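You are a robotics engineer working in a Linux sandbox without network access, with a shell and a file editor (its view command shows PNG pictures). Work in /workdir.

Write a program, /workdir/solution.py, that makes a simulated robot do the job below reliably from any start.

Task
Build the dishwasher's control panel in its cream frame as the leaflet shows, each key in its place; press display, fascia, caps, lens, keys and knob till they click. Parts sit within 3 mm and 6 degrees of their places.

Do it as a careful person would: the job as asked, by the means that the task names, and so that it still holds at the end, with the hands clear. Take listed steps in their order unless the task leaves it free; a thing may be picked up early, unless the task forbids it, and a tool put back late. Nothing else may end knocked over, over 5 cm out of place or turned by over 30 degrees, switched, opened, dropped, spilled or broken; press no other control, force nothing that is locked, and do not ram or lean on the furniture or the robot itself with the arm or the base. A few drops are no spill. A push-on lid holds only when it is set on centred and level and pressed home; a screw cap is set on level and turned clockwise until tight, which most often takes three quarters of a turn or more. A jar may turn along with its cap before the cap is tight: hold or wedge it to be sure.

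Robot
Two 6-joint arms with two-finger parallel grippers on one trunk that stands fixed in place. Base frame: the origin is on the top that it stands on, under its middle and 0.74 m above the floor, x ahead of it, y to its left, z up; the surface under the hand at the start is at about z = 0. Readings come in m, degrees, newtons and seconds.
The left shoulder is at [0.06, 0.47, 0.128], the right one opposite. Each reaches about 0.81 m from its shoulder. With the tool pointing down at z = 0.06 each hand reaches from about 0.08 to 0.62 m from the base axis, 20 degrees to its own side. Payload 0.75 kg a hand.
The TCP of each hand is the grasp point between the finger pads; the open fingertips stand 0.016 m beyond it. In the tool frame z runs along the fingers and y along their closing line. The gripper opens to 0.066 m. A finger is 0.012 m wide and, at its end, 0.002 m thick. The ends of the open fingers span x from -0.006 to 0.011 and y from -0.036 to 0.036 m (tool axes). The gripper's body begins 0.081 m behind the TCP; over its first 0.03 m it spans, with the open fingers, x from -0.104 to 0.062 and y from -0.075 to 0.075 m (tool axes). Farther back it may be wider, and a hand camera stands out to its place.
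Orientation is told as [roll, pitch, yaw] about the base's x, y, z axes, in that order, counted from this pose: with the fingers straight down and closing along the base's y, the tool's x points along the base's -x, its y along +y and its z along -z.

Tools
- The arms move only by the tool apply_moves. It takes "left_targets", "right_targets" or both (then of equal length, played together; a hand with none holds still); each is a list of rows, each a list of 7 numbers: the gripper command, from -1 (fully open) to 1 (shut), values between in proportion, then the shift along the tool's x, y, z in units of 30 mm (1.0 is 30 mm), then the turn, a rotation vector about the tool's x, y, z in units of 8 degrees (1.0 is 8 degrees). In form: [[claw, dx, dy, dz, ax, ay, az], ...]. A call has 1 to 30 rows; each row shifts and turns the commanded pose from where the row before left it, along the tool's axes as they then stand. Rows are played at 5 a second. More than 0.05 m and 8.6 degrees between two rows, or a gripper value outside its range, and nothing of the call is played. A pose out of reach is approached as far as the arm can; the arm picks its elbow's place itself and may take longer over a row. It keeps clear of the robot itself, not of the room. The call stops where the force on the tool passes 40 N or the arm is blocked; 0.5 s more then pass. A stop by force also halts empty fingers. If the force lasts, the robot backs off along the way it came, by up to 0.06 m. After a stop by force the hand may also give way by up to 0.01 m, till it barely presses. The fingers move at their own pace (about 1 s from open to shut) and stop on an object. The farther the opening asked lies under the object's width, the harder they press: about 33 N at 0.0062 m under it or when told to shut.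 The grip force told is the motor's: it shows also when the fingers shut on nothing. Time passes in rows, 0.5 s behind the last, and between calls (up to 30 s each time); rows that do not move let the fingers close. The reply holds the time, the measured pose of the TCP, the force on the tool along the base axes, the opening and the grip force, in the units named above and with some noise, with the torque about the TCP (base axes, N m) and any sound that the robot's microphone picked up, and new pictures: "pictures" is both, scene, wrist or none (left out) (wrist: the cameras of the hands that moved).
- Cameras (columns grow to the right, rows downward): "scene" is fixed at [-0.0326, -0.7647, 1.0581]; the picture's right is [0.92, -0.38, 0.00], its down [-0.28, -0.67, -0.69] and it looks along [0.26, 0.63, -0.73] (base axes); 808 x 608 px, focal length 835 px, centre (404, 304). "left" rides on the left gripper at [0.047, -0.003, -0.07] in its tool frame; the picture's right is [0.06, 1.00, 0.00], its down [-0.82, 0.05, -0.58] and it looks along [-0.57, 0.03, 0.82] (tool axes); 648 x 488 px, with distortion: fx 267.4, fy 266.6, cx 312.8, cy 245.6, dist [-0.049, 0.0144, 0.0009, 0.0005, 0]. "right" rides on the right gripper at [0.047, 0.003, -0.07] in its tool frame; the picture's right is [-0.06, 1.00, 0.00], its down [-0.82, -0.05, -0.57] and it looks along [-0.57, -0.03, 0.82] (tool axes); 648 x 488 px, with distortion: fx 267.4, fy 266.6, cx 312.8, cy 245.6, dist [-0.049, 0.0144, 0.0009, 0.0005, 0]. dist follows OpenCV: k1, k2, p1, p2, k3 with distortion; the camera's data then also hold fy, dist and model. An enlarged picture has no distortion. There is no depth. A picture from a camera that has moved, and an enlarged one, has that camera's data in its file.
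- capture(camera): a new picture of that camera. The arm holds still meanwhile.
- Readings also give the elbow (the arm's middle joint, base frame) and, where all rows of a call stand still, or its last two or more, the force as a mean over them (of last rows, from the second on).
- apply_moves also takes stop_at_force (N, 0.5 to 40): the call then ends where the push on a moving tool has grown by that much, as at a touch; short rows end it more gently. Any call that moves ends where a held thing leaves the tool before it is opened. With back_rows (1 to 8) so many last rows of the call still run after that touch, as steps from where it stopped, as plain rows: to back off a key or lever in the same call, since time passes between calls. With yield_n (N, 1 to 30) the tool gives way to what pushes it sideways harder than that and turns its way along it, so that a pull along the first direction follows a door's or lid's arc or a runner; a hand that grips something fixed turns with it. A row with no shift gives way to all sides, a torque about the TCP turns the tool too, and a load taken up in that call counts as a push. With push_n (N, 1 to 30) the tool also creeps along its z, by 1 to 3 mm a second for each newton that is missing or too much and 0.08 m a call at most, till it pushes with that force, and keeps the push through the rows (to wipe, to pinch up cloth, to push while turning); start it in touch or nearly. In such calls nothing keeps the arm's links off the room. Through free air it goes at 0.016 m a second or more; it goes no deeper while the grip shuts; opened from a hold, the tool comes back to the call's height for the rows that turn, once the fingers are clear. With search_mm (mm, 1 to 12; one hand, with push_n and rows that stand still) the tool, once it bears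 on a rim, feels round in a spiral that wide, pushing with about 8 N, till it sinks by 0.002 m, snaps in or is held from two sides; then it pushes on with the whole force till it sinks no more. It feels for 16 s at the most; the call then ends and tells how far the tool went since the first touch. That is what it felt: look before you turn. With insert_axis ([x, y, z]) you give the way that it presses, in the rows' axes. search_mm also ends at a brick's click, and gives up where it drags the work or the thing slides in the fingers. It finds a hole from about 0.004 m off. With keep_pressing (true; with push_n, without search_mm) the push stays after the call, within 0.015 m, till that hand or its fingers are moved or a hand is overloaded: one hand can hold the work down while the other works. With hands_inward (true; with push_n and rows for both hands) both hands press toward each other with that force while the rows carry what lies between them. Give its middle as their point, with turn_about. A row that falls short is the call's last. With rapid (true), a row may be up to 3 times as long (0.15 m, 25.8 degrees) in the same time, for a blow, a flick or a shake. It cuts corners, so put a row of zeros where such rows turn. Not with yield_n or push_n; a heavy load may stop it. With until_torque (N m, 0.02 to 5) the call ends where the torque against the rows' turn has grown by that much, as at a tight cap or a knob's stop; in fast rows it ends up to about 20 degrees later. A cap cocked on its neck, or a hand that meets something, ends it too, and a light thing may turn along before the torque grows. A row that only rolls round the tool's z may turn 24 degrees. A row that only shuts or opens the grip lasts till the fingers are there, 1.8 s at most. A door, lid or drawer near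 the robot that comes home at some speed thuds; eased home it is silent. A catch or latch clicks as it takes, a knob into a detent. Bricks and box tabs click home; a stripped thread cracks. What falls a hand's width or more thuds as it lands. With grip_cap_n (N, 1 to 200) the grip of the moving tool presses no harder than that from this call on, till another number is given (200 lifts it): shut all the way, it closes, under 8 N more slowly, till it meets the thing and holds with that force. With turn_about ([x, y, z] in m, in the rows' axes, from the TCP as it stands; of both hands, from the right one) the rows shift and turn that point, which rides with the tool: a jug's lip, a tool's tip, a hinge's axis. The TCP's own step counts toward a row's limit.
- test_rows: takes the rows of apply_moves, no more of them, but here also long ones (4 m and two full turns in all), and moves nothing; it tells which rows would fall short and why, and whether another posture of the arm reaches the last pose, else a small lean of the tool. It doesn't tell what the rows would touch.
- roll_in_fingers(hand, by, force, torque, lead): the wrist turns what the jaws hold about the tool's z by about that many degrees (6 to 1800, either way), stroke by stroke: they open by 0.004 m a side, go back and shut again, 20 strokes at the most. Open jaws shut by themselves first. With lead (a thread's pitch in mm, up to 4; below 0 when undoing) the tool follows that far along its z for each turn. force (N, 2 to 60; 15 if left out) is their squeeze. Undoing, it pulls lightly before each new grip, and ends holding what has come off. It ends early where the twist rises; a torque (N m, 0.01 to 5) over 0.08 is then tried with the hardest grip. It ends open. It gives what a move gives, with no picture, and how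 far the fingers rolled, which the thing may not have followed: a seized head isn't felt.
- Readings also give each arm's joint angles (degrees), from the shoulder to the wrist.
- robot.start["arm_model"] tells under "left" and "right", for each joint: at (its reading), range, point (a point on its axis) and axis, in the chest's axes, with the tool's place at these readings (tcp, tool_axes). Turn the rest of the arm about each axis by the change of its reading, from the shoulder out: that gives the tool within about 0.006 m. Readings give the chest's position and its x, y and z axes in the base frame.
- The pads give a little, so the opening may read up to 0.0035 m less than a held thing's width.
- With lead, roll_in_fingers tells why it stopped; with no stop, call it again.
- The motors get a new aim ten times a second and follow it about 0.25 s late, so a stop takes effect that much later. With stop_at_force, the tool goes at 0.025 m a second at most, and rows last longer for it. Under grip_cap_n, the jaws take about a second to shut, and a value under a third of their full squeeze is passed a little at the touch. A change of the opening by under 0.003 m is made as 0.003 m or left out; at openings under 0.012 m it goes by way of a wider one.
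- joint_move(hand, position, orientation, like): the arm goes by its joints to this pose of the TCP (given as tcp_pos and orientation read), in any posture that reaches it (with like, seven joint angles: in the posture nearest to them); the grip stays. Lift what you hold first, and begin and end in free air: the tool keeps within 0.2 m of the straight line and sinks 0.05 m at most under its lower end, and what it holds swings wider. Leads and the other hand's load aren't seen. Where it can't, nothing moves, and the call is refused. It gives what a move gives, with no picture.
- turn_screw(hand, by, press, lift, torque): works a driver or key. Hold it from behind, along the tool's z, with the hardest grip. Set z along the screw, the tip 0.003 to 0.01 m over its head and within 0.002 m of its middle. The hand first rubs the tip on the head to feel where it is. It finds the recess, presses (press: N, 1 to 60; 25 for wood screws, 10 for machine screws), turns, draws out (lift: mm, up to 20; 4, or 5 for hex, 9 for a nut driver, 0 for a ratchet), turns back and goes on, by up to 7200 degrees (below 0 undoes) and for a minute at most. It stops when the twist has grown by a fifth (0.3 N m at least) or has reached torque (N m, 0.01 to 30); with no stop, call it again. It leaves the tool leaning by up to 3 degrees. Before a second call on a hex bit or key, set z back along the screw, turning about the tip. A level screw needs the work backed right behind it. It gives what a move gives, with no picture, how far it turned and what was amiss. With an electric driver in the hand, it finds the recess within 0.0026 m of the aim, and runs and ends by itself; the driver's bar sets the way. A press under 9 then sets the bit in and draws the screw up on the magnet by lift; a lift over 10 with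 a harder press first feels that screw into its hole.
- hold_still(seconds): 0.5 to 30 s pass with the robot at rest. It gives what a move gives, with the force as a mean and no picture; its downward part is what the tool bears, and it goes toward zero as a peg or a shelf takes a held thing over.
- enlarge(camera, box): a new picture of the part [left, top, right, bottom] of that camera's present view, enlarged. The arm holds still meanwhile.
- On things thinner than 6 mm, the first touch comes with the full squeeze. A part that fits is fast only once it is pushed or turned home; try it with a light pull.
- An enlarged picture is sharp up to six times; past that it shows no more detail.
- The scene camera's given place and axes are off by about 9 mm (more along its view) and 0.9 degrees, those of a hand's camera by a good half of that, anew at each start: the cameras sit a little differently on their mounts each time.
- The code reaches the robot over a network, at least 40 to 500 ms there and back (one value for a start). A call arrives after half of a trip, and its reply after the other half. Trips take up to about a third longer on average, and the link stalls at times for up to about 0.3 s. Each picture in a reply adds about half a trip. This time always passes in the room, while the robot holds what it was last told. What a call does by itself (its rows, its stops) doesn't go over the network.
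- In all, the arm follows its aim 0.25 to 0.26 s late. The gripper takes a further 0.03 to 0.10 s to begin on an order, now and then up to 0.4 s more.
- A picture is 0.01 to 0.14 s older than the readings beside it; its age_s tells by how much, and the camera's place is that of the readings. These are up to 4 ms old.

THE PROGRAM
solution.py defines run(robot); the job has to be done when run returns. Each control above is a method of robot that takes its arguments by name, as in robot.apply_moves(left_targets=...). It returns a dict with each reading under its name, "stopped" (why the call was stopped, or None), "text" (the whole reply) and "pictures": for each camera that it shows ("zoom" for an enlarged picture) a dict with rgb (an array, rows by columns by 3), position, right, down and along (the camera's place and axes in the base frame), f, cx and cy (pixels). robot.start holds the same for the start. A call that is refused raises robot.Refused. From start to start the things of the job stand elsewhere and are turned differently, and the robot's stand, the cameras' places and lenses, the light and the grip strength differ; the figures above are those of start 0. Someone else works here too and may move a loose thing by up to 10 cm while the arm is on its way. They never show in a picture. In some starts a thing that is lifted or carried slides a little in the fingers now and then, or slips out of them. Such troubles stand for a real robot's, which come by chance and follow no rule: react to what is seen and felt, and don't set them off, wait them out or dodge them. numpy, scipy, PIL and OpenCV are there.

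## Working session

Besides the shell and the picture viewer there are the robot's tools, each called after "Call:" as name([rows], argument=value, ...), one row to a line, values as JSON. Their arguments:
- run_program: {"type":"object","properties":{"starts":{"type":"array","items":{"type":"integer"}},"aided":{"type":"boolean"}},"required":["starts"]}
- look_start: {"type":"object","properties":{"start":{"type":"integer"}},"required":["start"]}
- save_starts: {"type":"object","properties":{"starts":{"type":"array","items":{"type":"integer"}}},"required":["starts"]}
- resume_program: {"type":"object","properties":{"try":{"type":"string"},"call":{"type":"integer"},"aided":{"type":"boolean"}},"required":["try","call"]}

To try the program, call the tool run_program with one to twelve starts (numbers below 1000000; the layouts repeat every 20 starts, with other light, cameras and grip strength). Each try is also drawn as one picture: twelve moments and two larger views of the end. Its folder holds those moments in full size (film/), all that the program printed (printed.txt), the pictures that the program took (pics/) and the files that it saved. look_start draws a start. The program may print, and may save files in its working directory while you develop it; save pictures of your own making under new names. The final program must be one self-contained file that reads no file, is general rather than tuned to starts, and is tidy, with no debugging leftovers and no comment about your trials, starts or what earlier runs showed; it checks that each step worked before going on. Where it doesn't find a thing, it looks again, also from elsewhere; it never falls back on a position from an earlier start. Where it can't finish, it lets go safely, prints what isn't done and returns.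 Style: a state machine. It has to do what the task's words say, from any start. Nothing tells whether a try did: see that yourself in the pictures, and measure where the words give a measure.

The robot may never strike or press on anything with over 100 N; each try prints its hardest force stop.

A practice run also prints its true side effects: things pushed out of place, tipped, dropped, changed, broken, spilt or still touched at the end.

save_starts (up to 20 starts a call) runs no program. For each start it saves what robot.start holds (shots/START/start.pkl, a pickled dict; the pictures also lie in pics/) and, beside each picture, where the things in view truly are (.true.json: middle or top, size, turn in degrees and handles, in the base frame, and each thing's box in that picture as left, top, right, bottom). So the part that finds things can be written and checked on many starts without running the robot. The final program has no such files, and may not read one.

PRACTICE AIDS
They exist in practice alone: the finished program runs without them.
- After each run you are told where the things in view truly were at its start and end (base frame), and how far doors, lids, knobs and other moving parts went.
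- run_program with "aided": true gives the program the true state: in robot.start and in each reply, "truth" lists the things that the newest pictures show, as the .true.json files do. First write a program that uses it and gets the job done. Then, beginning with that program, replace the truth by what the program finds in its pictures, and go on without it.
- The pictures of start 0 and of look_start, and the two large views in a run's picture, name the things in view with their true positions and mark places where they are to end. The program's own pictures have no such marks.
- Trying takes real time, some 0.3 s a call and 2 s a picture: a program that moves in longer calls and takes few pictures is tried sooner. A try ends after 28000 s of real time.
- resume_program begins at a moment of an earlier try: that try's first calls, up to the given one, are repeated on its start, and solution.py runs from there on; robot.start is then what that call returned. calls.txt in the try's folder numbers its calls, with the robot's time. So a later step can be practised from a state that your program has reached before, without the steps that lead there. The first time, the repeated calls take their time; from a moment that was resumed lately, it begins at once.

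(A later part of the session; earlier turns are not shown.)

Call:
run_program(starts=[316,317,318,319,320,321,322,323,324,325,326,327])

```text
start 316: the program ran to its end; ended at 886 s after 578 calls; force stops 0; side effects: none; picture: runs/032_start316/film.png
truly, at the start (base frame, m): circuit board middle [0.408, 0.255, 0.05], turned -90.0 degrees; light guide middle [0.323, 0.38, 0.028], turned -90.0 degrees; dial ring middle [0.485, -0.165, 0.025], turned -90.0 degrees; display module middle [0.323, 0.27, 0.028], turned -90.0 degrees; panel fascia middle [0.408, -0.185, 0.032], turned -90.0 degrees; end cap middle [0.408, 0.43, 0.031], turned -90.0 degrees; end cap middle [0.408, -0.36, 0.031], turned -90.0 degrees; display lens middle [0.481, 0.335, 0.027], turned -90.0 degrees; power key middle [0.323, -0.32, 0.029], turned -90.0 degrees; option key middle [0.323, -0.17, 0.029], turned -90.0 degrees; option key middle [0.323, -0.27, 0.029], turned -90.0 degrees; option key middle [0.323, -0.37, 0.029], turned -90.0 degrees; start key middle [0.323, -0.22, 0.029], turned -90.0 degrees; programme knob middle [0.485, -0.255, 0.031], turned -90.0 degrees; panel frame middle [0.278, 0.035, 0.033], turned -90.0 degrees; panel kit board middle [0.363, 0.035, 0.016], turned -90.0 degrees
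truly, at the end (base frame, m): circuit board middle [0.278, 0.034, 0.05], turned -90.0 degrees; dial ring middle [0.278, -0.076, 0.057], turned -90.0 degrees; panel fascia middle [0.278, 0.034, 0.049], turned -90.0 degrees; end cap middle [0.278, 0.185, 0.046], turned -90.0 degrees; end cap middle [0.278, -0.116, 0.046], turned -90.0 degrees; display lens middle [0.28, 0.016, 0.052], turned -90.0 degrees; power key middle [0.269, 0.153, 0.054], turned -89.0 degrees; option key middle [0.269, 0.122, 0.054], turned -90.0 degrees; option key middle [0.269, 0.096, 0.054], turned -90.0 degrees; option key middle [0.269, 0.07, 0.054], turned -90.0 degrees; start key middle [0.269, -0.036, 0.054], turned -90.0 degrees; programme knob middle [0.278, -0.076, 0.07], turned -90.0 degrees
The panel is built.

start 317: the program ran to its end; ended at 1083 s after 617 calls; force stops 0; side effects: none; picture: runs/032_start317/film.png
truly, at the start (base frame, m): circuit board middle [0.408, 0.255, 0.05], turned -90.0 degrees; light guide middle [0.323, 0.38, 0.028], turned -90.0 degrees; dial ring middle [0.485, -0.165, 0.025], turned -90.0 degrees; display module middle [0.323, 0.27, 0.028], turned -90.0 degrees; panel fascia middle [0.408, -0.185, 0.032], turned -90.0 degrees; end cap middle [0.408, 0.43, 0.031], turned -90.0 degrees; end cap middle [0.408, -0.36, 0.031], turned -90.0 degrees; display lens middle [0.481, 0.335, 0.027], turned -90.0 degrees; power key middle [0.323, -0.32, 0.029], turned -90.0 degrees; option key middle [0.323, -0.17, 0.029], turned -90.0 degrees; option key middle [0.323, -0.27, 0.029], turned -90.0 degrees; option key middle [0.323, -0.37, 0.029], turned -90.0 degrees; start key middle [0.323, -0.22, 0.029], turned -90.0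 degrees; programme knob middle [0.485, -0.255, 0.031], turned -90.0 degrees; panel frame middle [0.278, 0.035, 0.033], turned -90.0 degrees; panel kit board middle [0.363, 0.035, 0.016], turned -90.0 degrees
truly, at the end (base frame, m): circuit board middle [0.278, 0.034, 0.05], turned -90.0 degrees; dial ring middle [0.278, -0.076, 0.057], turned -89.0 degrees; panel fascia middle [0.278, 0.035, 0.049], turned -90.0 degrees; end cap middle [0.278, 0.185, 0.046], turned -89.0 degrees; end cap middle [0.278, -0.115, 0.046], turned -90.0 degrees; display lens middle [0.28, 0.017, 0.052], turned -90.0 degrees; power key middle [0.269, 0.154, 0.054], turned -91.0 degrees; option key middle [0.269, 0.123, 0.054], turned -90.0 degrees; option key middle [0.269, 0.097, 0.054], turned -90.0 degrees; option key middle [0.269, 0.071, 0.054], turned -90.0 degrees; start key middle [0.269, -0.035, 0.054], turned -90.0 degrees; programme knob middle [0.277, -0.076, 0.07], turned -90.0 degrees
light guide: it may have slid in the fingers
The panel is built.

start 318: the program ran to its end; ended at 976 s after 557 calls; force stops 0; side effects: none; picture: runs/032_start318/film.png
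truly, at the start (base frame, m): circuit board middle [0.408, 0.255, 0.05], turned -90.0 degrees; light guide middle [0.323, 0.38, 0.028], turned -90.0 degrees; dial ring middle [0.485, -0.165, 0.025], turned -90.0 degrees; display module middle [0.323, 0.27, 0.028], turned -90.0 degrees; panel fascia middle [0.408, -0.185, 0.032], turned -90.0 degrees; end cap middle [0.408, 0.43, 0.031], turned -90.0 degrees; end cap middle [0.408, -0.36, 0.031], turned -90.0 degrees; display lens middle [0.481, 0.335, 0.027], turned -90.0 degrees; power key middle [0.323, -0.32, 0.029], turned -90.0 degrees; option key middle [0.323, -0.17, 0.029], turned -90.0 degrees; option key middle [0.323, -0.27, 0.029], turned -90.0 degrees; option key middle [0.323, -0.37, 0.029], turned -90.0 degrees; start key middle [0.323, -0.22, 0.029], turned -90.0 degrees; programme knob middle [0.485, -0.255, 0.031], turned -90.0 degrees; panel frame middle [0.278, 0.035, 0.033], turned -90.0 degrees; panel kit board middle [0.363, 0.035, 0.016], turned -90.0 degrees
truly, at the end (base frame, m): circuit board middle [0.278, 0.035, 0.05], turned -90.0 degrees; dial ring middle [0.277, -0.076, 0.057], turned -90.0 degrees; panel fascia middle [0.278, 0.035, 0.049], turned -90.0 degrees; end cap middle [0.277, 0.185, 0.046], turned -90.0 degrees; end cap middle [0.278, -0.115, 0.046], turned -90.0 degrees; display lens middle [0.28, 0.017, 0.052], turned -90.0 degrees; power key middle [0.269, 0.154, 0.054], turned -90.0 degrees; option key middle [0.269, 0.123, 0.054], turned -90.0 degrees; option key middle [0.269, 0.097, 0.054], turned -90.0 degrees; option key middle [0.269, 0.071, 0.054], turned -90.0 degrees; start key middle [0.269, -0.035, 0.054], turned -90.0 degrees; programme knob middle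 [0.278, -0.075, 0.07], turned -89.0 degrees
The panel is built.

start 319: the program ran to its end; ended at 1038 s after 610 calls; force stops 0; side effects: none; picture: runs/032_start319/film.png
truly, at the start (base frame, m): circuit board middle [0.408, 0.255, 0.05], turned -90.0 degrees; light guide middle [0.323, 0.38, 0.028], turned -90.0 degrees; dial ring middle [0.485, -0.165, 0.025], turned -90.0 degrees; display module middle [0.323, 0.27, 0.028], turned -90.0 degrees; panel fascia middle [0.408, -0.185, 0.032], turned -90.0 degrees; end cap middle [0.408, 0.43, 0.031], turned -90.0 degrees; end cap middle [0.408, -0.36, 0.031], turned -90.0 degrees; power key middle [0.323, -0.32, 0.029], turned -90.0 degrees; option key middle [0.323, -0.17, 0.029], turned -90.0 degrees; option key middle [0.323, -0.27, 0.029], turned -90.0 degrees; option key middle [0.323, -0.37, 0.029], turned -90.0 degrees; start key middle [0.323, -0.22, 0.029], turned -90.0 degrees; programme knob middle [0.485, -0.255, 0.031], turned -90.0 degrees; panel frame middle [0.278, 0.035, 0.033], turned -90.0 degrees; panel kit board middle [0.363, 0.035, 0.016], turned -90.0 degrees; panel leaflet middle [0.638, 0.035, 0.133], turned -90.0 degrees
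truly, at the end (base frame, m): circuit board middle [0.278, 0.035, 0.05], turned -90.0 degrees; dial ring middle [0.278, -0.076, 0.057], turned -93.0 degrees; panel fascia middle [0.278, 0.035, 0.049], turned -90.0 degrees; end cap middle [0.278, 0.185, 0.046], turned -90.0 degrees; end cap middle [0.278, -0.116, 0.046], turned -90.0 degrees; display lens middle [0.28, 0.017, 0.052], turned -90.0 degrees; power key middle [0.269, 0.154, 0.054], turned -90.0 degrees; option key middle [0.269, 0.123, 0.054], turned -90.0 degrees; option key middle [0.269, 0.097, 0.054], turned -90.0 degrees; option key middle [0.269, 0.071, 0.054], turned -89.0 degrees; start key middle [0.269, -0.035, 0.054], turned -90.0 degrees; programme knob middle [0.278, -0.075, 0.07], turned -94.0 degrees
light guide: it may have slid in the fingers
lens: the part is not where it was seen
The panel is built.

start 320: the program ran to its end; ended at 914 s after 601 calls; force stops 0; side effects: none; picture: runs/032_start320/film.png
truly, at the start (base frame, m): circuit board middle [0.408, 0.305, 0.05], turned -90.0 degrees; light guide middle [0.323, 0.43, 0.028], turned -90.0 degrees; dial ring middle [0.485, -0.115, 0.025], turned -90.0 degrees; display module middle [0.323, 0.32, 0.028], turned -90.0 degrees; panel fascia middle [0.408, -0.135, 0.032], turned -90.0 degrees; end cap middle [0.408, 0.48, 0.031], turned -90.0 degrees; end cap middle [0.408, -0.31, 0.031], turned -90.0 degrees; display lens middle [0.481, 0.385, 0.027], turned -90.0 degrees; power key middle [0.323, -0.27, 0.029], turned -90.0 degrees; option key middle [0.323, -0.12, 0.029], turned -90.0 degrees; option key middle [0.323, -0.22, 0.029], turned -90.0 degrees; option key middle [0.323, -0.32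, 0.029], turned -90.0 degrees; start key middle [0.323, -0.17, 0.029], turned -90.0 degrees; programme knob middle [0.485, -0.205, 0.031], turned -90.0 degrees; panel frame middle [0.278, 0.085, 0.033], turned -90.0 degrees; panel kit board middle [0.363, 0.085, 0.016], turned -90.0 degrees
truly, at the end (base frame, m): circuit board middle [0.277, 0.084, 0.05], turned -90.0 degrees; dial ring middle [0.277, -0.026, 0.057], turned -90.0 degrees; panel fascia middle [0.277, 0.084, 0.049], turned -90.0 degrees; end cap middle [0.277, 0.235, 0.046], turned -91.0 degrees; end cap middle [0.277, -0.066, 0.046], turned -90.0 degrees; display lens middle [0.279, 0.066, 0.052], turned -90.0 degrees; power key middle [0.269, 0.204, 0.054], turned -90.0 degrees; option key middle [0.268, 0.173, 0.054], turned -90.0 degrees; option key middle [0.268, 0.147, 0.054], turned -90.0 degrees; option key middle [0.268, 0.121, 0.054], turned -90.0 degrees; start key middle [0.268, 0.015, 0.054], turned -90.0 degrees; programme knob middle [0.277, -0.026, 0.07], turned -90.0 degrees; panel frame middle [0.277, 0.084, 0.033], turned -90.0 degrees; panel kit board middle [0.363, 0.085, 0.016], turned -90.0 degrees
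Dry key: it may have slid in the fingers
The panel is built.

start 321: the program ran to its end; ended at 1001 s after 600 calls; force stops 0; side effects: none; picture: runs/032_start321/film.png
truly, at the start (base frame, m): circuit board middle [0.408, 0.255, 0.05], turned -90.0 degrees; light guide middle [0.323, 0.38, 0.028], turned -90.0 degrees; dial ring middle [0.485, -0.165, 0.025], turned -90.0 degrees; display module middle [0.323, 0.27, 0.028], turned -90.0 degrees; panel fascia middle [0.408, -0.185, 0.032], turned -90.0 degrees; end cap middle [0.408, 0.43, 0.031], turned -90.0 degrees; end cap middle [0.408, -0.36, 0.031], turned -90.0 degrees; display lens middle [0.481, 0.335, 0.027], turned -90.0 degrees; power key middle [0.323, -0.32, 0.029], turned -90.0 degrees; option key middle [0.323, -0.17, 0.029], turned -90.0 degrees; option key middle [0.323, -0.27, 0.029], turned -90.0 degrees; option key middle [0.323, -0.37, 0.029], turned -90.0 degrees; start key middle [0.323, -0.22, 0.029], turned -90.0 degrees; programme knob middle [0.485, -0.255, 0.031], turned -90.0 degrees; panel frame middle [0.278, 0.035, 0.033], turned -90.0 degrees; panel kit board middle [0.363, 0.035, 0.016], turned -90.0 degrees
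truly, at the end (base frame, m): circuit board middle [0.278, 0.035, 0.05], turned -90.0 degrees; dial ring middle [0.278, -0.076, 0.057], turned -89.0 degrees; panel fascia middle [0.278, 0.035, 0.049], turned -90.0 degrees; end cap middle [0.278, 0.185, 0.046], turned -90.0 degrees; end cap middle [0.278, -0.115, 0.046], turned -90.0 degrees; display lens middle [0.28, 0.017, 0.052], turned -90.0 degrees; power key middle [0.269, 0.154, 0.054], turned -90.0 degrees; option key middle [0.269, 0.123, 0.054], turned -91.0 degrees; option key middle [0.269, 0.097, 0.054], turned -90.0 degrees; option key middle [0.269, 0.071, 0.054], turned -90.0 degrees; start key middle [0.269, -0.035, 0.054], turned -90.0 degrees; programme knob middle [0.278, -0.075, 0.07], turned -90.0 degrees
Dry key: it may have slid in the fingers
The panel is built.

start 322: the program ran to its end; ended at 523 s after 290 calls; force stops 0; side effects: none; picture: runs/032_start322/film.png
truly, at the start (base frame, m): circuit board middle [0.408, 0.205, 0.05], turned -90.0 degrees; light guide middle [0.323, 0.33, 0.028], turned -90.0 degrees; dial ring middle [0.485, -0.215, 0.025], turned -90.0 degrees; display module middle [0.323, 0.22, 0.028], turned -90.0 degrees; panel fascia middle [0.408, -0.235, 0.032], turned -90.0 degrees; end cap middle [0.408, 0.38, 0.031], turned -90.0 degrees; end cap middle [0.408, -0.41, 0.031], turned -90.0 degrees; display lens middle [0.481, 0.285, 0.027], turned -90.0 degrees; power key middle [0.323, -0.37, 0.029], turned -90.0 degrees; option key middle [0.323, -0.22, 0.029], turned -90.0 degrees; option key middle [0.323, -0.32, 0.029], turned -90.0 degrees; option key middle [0.323, -0.42, 0.029], turned -90.0 degrees; start key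 middle [0.323, -0.27, 0.029], turned -90.0 degrees; programme knob middle [0.485, -0.305, 0.031], turned -90.0 degrees; panel frame middle [0.278, -0.015, 0.033], turned -90.0 degrees; panel kit board middle [0.363, -0.015, 0.016], turned -90.0 degrees
truly, at the end (base frame, m): circuit board middle [0.278, -0.015, 0.05], turned -90.0 degrees; dial ring middle [0.485, -0.215, 0.025], turned -90.0 degrees; display module middle [0.323, 0.22, 0.028], turned -90.0 degrees; panel fascia middle [0.408, -0.235, 0.032], turned -90.0 degrees; end cap middle [0.408, 0.38, 0.031], turned -90.0 degrees; end cap middle [0.408, -0.41, 0.031], turned -90.0 degrees; display lens middle [0.481, 0.285, 0.027], turned -90.0 degrees; power key middle [0.323, -0.37, 0.029], turned -90.0 degrees; option key middle [0.323, -0.22, 0.029], turned -90.0 degrees; option key middle [0.323, -0.32, 0.029], turned -90.0 degrees; option key middle [0.323, -0.42, 0.029], turned -90.0 degrees; start key middle [0.323, -0.27, 0.029], turned -90.0 degrees; programme knob middle [0.485, -0.305, 0.031], turned -90.0 degrees
circuit board: stopped in row 1 (left hand): the held thing left the tool
circuit board: the right hand cannot reach [259.  65.  46.]
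circuit board: the right hand cannot reach [259.  66.  46.]
circuit board: stopped in row 5 (right hand): the held thing left the tool
circuit board: the right hand cannot reach [259.  65.  46.]
circuit board: the right hand cannot reach [260.  66.  46.]
circuit board: the right hand cannot reach [260.  66.  46.]
circuit board: the right hand cannot reach [259.  66.  46.]
circuit board: the right hand cannot reach [259.  66.  46.]
Not done: circuit board, light guide, display, fascia, left end cap, right end cap, lens, On/Off key, Half key, Dry key, Delay key, Start key, dial ring, knob

start 323: the program ran to its end; ended at 1032 s after 590 calls; force stops 0; side effects: none; picture: runs/032_start323/film.png
truly, at the start (base frame, m): circuit board middle [0.408, 0.255, 0.05], turned -90.0 degrees; light guide middle [0.323, 0.38, 0.028], turned -90.0 degrees; dial ring middle [0.485, -0.165, 0.025], turned -90.0 degrees; display module middle [0.323, 0.27, 0.028], turned -90.0 degrees; panel fascia middle [0.408, -0.185, 0.032], turned -90.0 degrees; end cap middle [0.408, 0.43, 0.031], turned -90.0 degrees; end cap middle [0.408, -0.36, 0.031], turned -90.0 degrees; display lens middle [0.481, 0.335, 0.027], turned -90.0 degrees; power key middle [0.323, -0.32, 0.029], turned -90.0 degrees; option key middle [0.323, -0.17, 0.029], turned -90.0 degrees; option key middle [0.323, -0.27, 0.029], turned -90.0 degrees; option key middle [0.323, -0.37, 0.029], turned -90.0 degrees; start key middle [0.323, -0.22, 0.029], turned -90.0 degrees; programme knob middle [0.485, -0.255, 0.031], turned -90.0 degrees; panel frame middle [0.278, 0.035, 0.033], turned -90.0 degrees; panel kit board middle [0.363, 0.035, 0.016], turned -90.0 degrees
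truly, at the end (base frame, m): circuit board middle [0.278, 0.036, 0.05], turned -90.0 degrees; dial ring middle [0.278, -0.075, 0.057], turned -90.0 degrees; panel fascia middle [0.278, 0.035, 0.049], turned -90.0 degrees; end cap middle [0.278, 0.186, 0.046], turned -90.0 degrees; end cap middle [0.279, -0.115, 0.046], turned -90.0 degrees; display lens middle [0.28, 0.017, 0.052], turned -90.0 degrees; power key middle [0.269, 0.154, 0.054], turned -90.0 degrees; option key middle [0.269, 0.123, 0.054], turned -90.0 degrees; option key middle [0.269, 0.097, 0.054], turned -90.0 degrees; option key middle [0.269, 0.071, 0.054], turned -90.0 degrees; start key middle [0.269, -0.035, 0.054], turned -90.0 degrees; programme knob middle [0.279, -0.074, 0.07], turned -91.0 degrees
On/Off key: the part is not where it was seen
The panel is built.

start 324: the program ran to its end; ended at 1079 s after 621 calls; force stops 0; side effects: none; picture: runs/032_start324/film.png
truly, at the start (base frame, m): circuit board middle [0.408, 0.255, 0.05], turned -90.0 degrees; light guide middle [0.323, 0.38, 0.028], turned -90.0 degrees; dial ring middle [0.485, -0.165, 0.025], turned -90.0 degrees; display module middle [0.323, 0.27, 0.028], turned -90.0 degrees; panel fascia middle [0.408, -0.185, 0.032], turned -90.0 degrees; end cap middle [0.408, 0.43, 0.031], turned -90.0 degrees; end cap middle [0.408, -0.36, 0.031], turned -90.0 degrees; display lens middle [0.481, 0.335, 0.027], turned -90.0 degrees; power key middle [0.323, -0.32, 0.029], turned -90.0 degrees; option key middle [0.323, -0.17, 0.029], turned -90.0 degrees; option key middle [0.323, -0.27, 0.029], turned -90.0 degrees; option key middle [0.323, -0.37, 0.029], turned -90.0 degrees; start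 key middle [0.323, -0.22, 0.029], turned -90.0 degrees; programme knob middle [0.485, -0.255, 0.031], turned -90.0 degrees; panel frame middle [0.278, 0.035, 0.033], turned -90.0 degrees; panel kit board middle [0.363, 0.035, 0.016], turned -90.0 degrees
truly, at the end (base frame, m): circuit board middle [0.277, 0.035, 0.05], turned -90.0 degrees; dial ring middle [0.278, -0.076, 0.057], turned -88.0 degrees; panel fascia middle [0.277, 0.035, 0.049], turned -90.0 degrees; end cap middle [0.277, 0.185, 0.046], turned -90.0 degrees; end cap middle [0.278, -0.116, 0.046], turned -90.0 degrees; display lens middle [0.279, 0.017, 0.052], turned -90.0 degrees; power key middle [0.269, 0.154, 0.054], turned -90.0 degrees; option key middle [0.269, 0.123, 0.054], turned -90.0 degrees; option key middle [0.269, 0.097, 0.054], turned -90.0 degrees; option key middle [0.269, 0.071, 0.054], turned -90.0 degrees; start key middle [0.268, -0.035, 0.054], turned -90.0 degrees; programme knob middle [0.277, -0.075, 0.07], turned -90.0 degrees
light guide: it may have slid in the fingers
light guide: it may have slid in the fingers
The panel is built.

start 325: the program ran to its end; ended at 919 s after 593 calls; force stops 0; side effects: none; picture: runs/032_start325/film.png
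truly, at the start (base frame, m): circuit board middle [0.408, 0.305, 0.05], turned -90.0 degrees; light guide middle [0.323, 0.43, 0.028], turned -90.0 degrees; dial ring middle [0.485, -0.115, 0.025], turned -90.0 degrees; display module middle [0.323, 0.32, 0.028], turned -90.0 degrees; panel fascia middle [0.408, -0.135, 0.032], turned -90.0 degrees; end cap middle [0.408, 0.48, 0.031], turned -90.0 degrees; end cap middle [0.408, -0.31, 0.031], turned -90.0 degrees; display lens middle [0.481, 0.385, 0.027], turned -90.0 degrees; power key middle [0.323, -0.27, 0.029], turned -90.0 degrees; option key middle [0.323, -0.12, 0.029], turned -90.0 degrees; option key middle [0.323, -0.22, 0.029], turned -90.0 degrees; option key middle [0.323, -0.32, 0.029], turned -90.0 degrees; start key middle [0.323, -0.17, 0.029], turned -90.0 degrees; programme knob middle [0.485, -0.205, 0.031], turned -90.0 degrees; panel frame middle [0.278, 0.085, 0.033], turned -90.0 degrees; panel kit board middle [0.363, 0.085, 0.016], turned -90.0 degrees
truly, at the end (base frame, m): circuit board middle [0.278, 0.086, 0.05], turned -90.0 degrees; dial ring middle [0.278, -0.025, 0.057], turned -90.0 degrees; panel fascia middle [0.278, 0.085, 0.049], turned -90.0 degrees; end cap middle [0.278, 0.236, 0.046], turned -89.0 degrees; end cap middle [0.278, -0.065, 0.046], turned -90.0 degrees; display lens middle [0.28, 0.067, 0.052], turned -90.0 degrees; power key middle [0.269, 0.204, 0.054], turned -90.0 degrees; option key middle [0.269, 0.173, 0.054], turned -90.0 degrees; option key middle [0.269, 0.147, 0.054], turned -90.0 degrees; option key middle [0.269, 0.121, 0.054], turned -90.0 degrees; start key middle [0.269, 0.015, 0.054], turned -90.0 degrees; programme knob middle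 [0.278, -0.024, 0.07], turned -88.0 degrees; panel frame middle [0.278, 0.085, 0.033], turned -90.0 degrees; panel kit board middle [0.363, 0.085, 0.016], turned -90.0 degrees
The panel is built.

start 326: the program ran to its end; ended at 1016 s after 621 calls; force stops 0; side effects: none; picture: runs/032_start326/film.png
truly, at the start (base frame, m): circuit board middle [0.408, 0.255, 0.05], turned -90.0 degrees; light guide middle [0.323, 0.38, 0.028], turned -90.0 degrees; dial ring middle [0.485, -0.165, 0.025], turned -90.0 degrees; display module middle [0.323, 0.27, 0.028], turned -90.0 degrees; panel fascia middle [0.408, -0.185, 0.032], turned -90.0 degrees; end cap middle [0.408, 0.43, 0.031], turned -90.0 degrees; end cap middle [0.408, -0.36, 0.031], turned -90.0 degrees; display lens middle [0.481, 0.335, 0.027], turned -90.0 degrees; power key middle [0.323, -0.32, 0.029], turned -90.0 degrees; option key middle [0.323, -0.17, 0.029], turned -90.0 degrees; option key middle [0.323, -0.27, 0.029], turned -90.0 degrees; option key middle [0.323, -0.37, 0.029], turned -90.0 degrees; start key middle [0.323, -0.22, 0.029], turned -90.0 degrees; programme knob middle [0.485, -0.255, 0.031], turned -90.0 degrees; panel frame middle [0.278, 0.035, 0.033], turned -90.0 degrees; panel kit board middle [0.363, 0.035, 0.016], turned -90.0 degrees
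truly, at the end (base frame, m): circuit board middle [0.277, 0.034, 0.05], turned -90.0 degrees; dial ring middle [0.277, -0.076, 0.057], turned -90.0 degrees; panel fascia middle [0.277, 0.035, 0.049], turned -90.0 degrees; end cap middle [0.277, 0.185, 0.046], turned -90.0 degrees; end cap middle [0.277, -0.116, 0.046], turned -90.0 degrees; display lens middle [0.279, 0.017, 0.052], turned -90.0 degrees; power key middle [0.269, 0.154, 0.054], turned -90.0 degrees; option key middle [0.269, 0.123, 0.054], turned -90.0 degrees; option key middle [0.269, 0.097, 0.054], turned -90.0 degrees; option key middle [0.268, 0.071, 0.054], turned -90.0 degrees; start key middle [0.268, -0.035, 0.054], turned -90.0 degrees; programme knob middle [0.277, -0.076, 0.07], turned -90.0 degrees
fascia: stopped in row 7 (right hand): the held thing left the tool
The panel is built.

start 327: the program ran to its end; ended at 1192 s after 627 calls; force stops 0; side effects: none; picture: runs/032_start327/film.png
truly, at the start (base frame, m): circuit board middle [0.408, 0.305, 0.05], turned -90.0 degrees; light guide middle [0.323, 0.43, 0.028], turned -90.0 degrees; dial ring middle [0.485, -0.115, 0.025], turned -90.0 degrees; display module middle [0.323, 0.32, 0.028], turned -90.0 degrees; panel fascia middle [0.408, -0.135, 0.032], turned -90.0 degrees; end cap middle [0.408, 0.48, 0.031], turned -90.0 degrees; end cap middle [0.408, -0.31, 0.031], turned -90.0 degrees; display lens middle [0.481, 0.385, 0.027], turned -90.0 degrees; power key middle [0.323, -0.27, 0.029], turned -90.0 degrees; option key middle [0.323, -0.12, 0.029], turned -90.0 degrees; option key middle [0.323, -0.22, 0.029], turned -90.0 degrees; option key middle [0.323, -0.32, 0.029], turned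 -90.0 degrees; start key middle [0.323, -0.17, 0.029], turned -90.0 degrees; programme knob middle [0.485, -0.205, 0.031], turned -90.0 degrees; panel frame middle [0.278, 0.085, 0.033], turned -90.0 degrees; panel kit board middle [0.363, 0.085, 0.016], turned -90.0 degrees
truly, at the end (base frame, m): circuit board middle [0.279, 0.085, 0.05], turned -90.0 degrees; dial ring middle [0.278, -0.026, 0.057], turned -90.0 degrees; panel fascia middle [0.278, 0.085, 0.049], turned -90.0 degrees; end cap middle [0.278, 0.235, 0.046], turned -89.0 degrees; end cap middle [0.278, -0.065, 0.046], turned -90.0 degrees; display lens middle [0.281, 0.067, 0.052], turned -90.0 degrees; power key middle [0.269, 0.204, 0.054], turned -90.0 degrees; option key middle [0.269, 0.173, 0.054], turned -90.0 degrees; option key middle [0.269, 0.147, 0.054], turned -90.0 degrees; option key middle [0.269, 0.121, 0.054], turned -90.0 degrees; start key middle [0.27, 0.015, 0.054], turned -90.0 degrees; programme knob middle [0.279, -0.025, 0.07], turned -90.0 degrees; panel frame middle [0.278, 0.085, 0.033], turned -90.0 degrees; panel kit board middle [0.363, 0.085, 0.016], turned -90.0 degrees
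light guide: it may have slid in the fingers
fascia: the part is not where it was seen
The panel is built.
```

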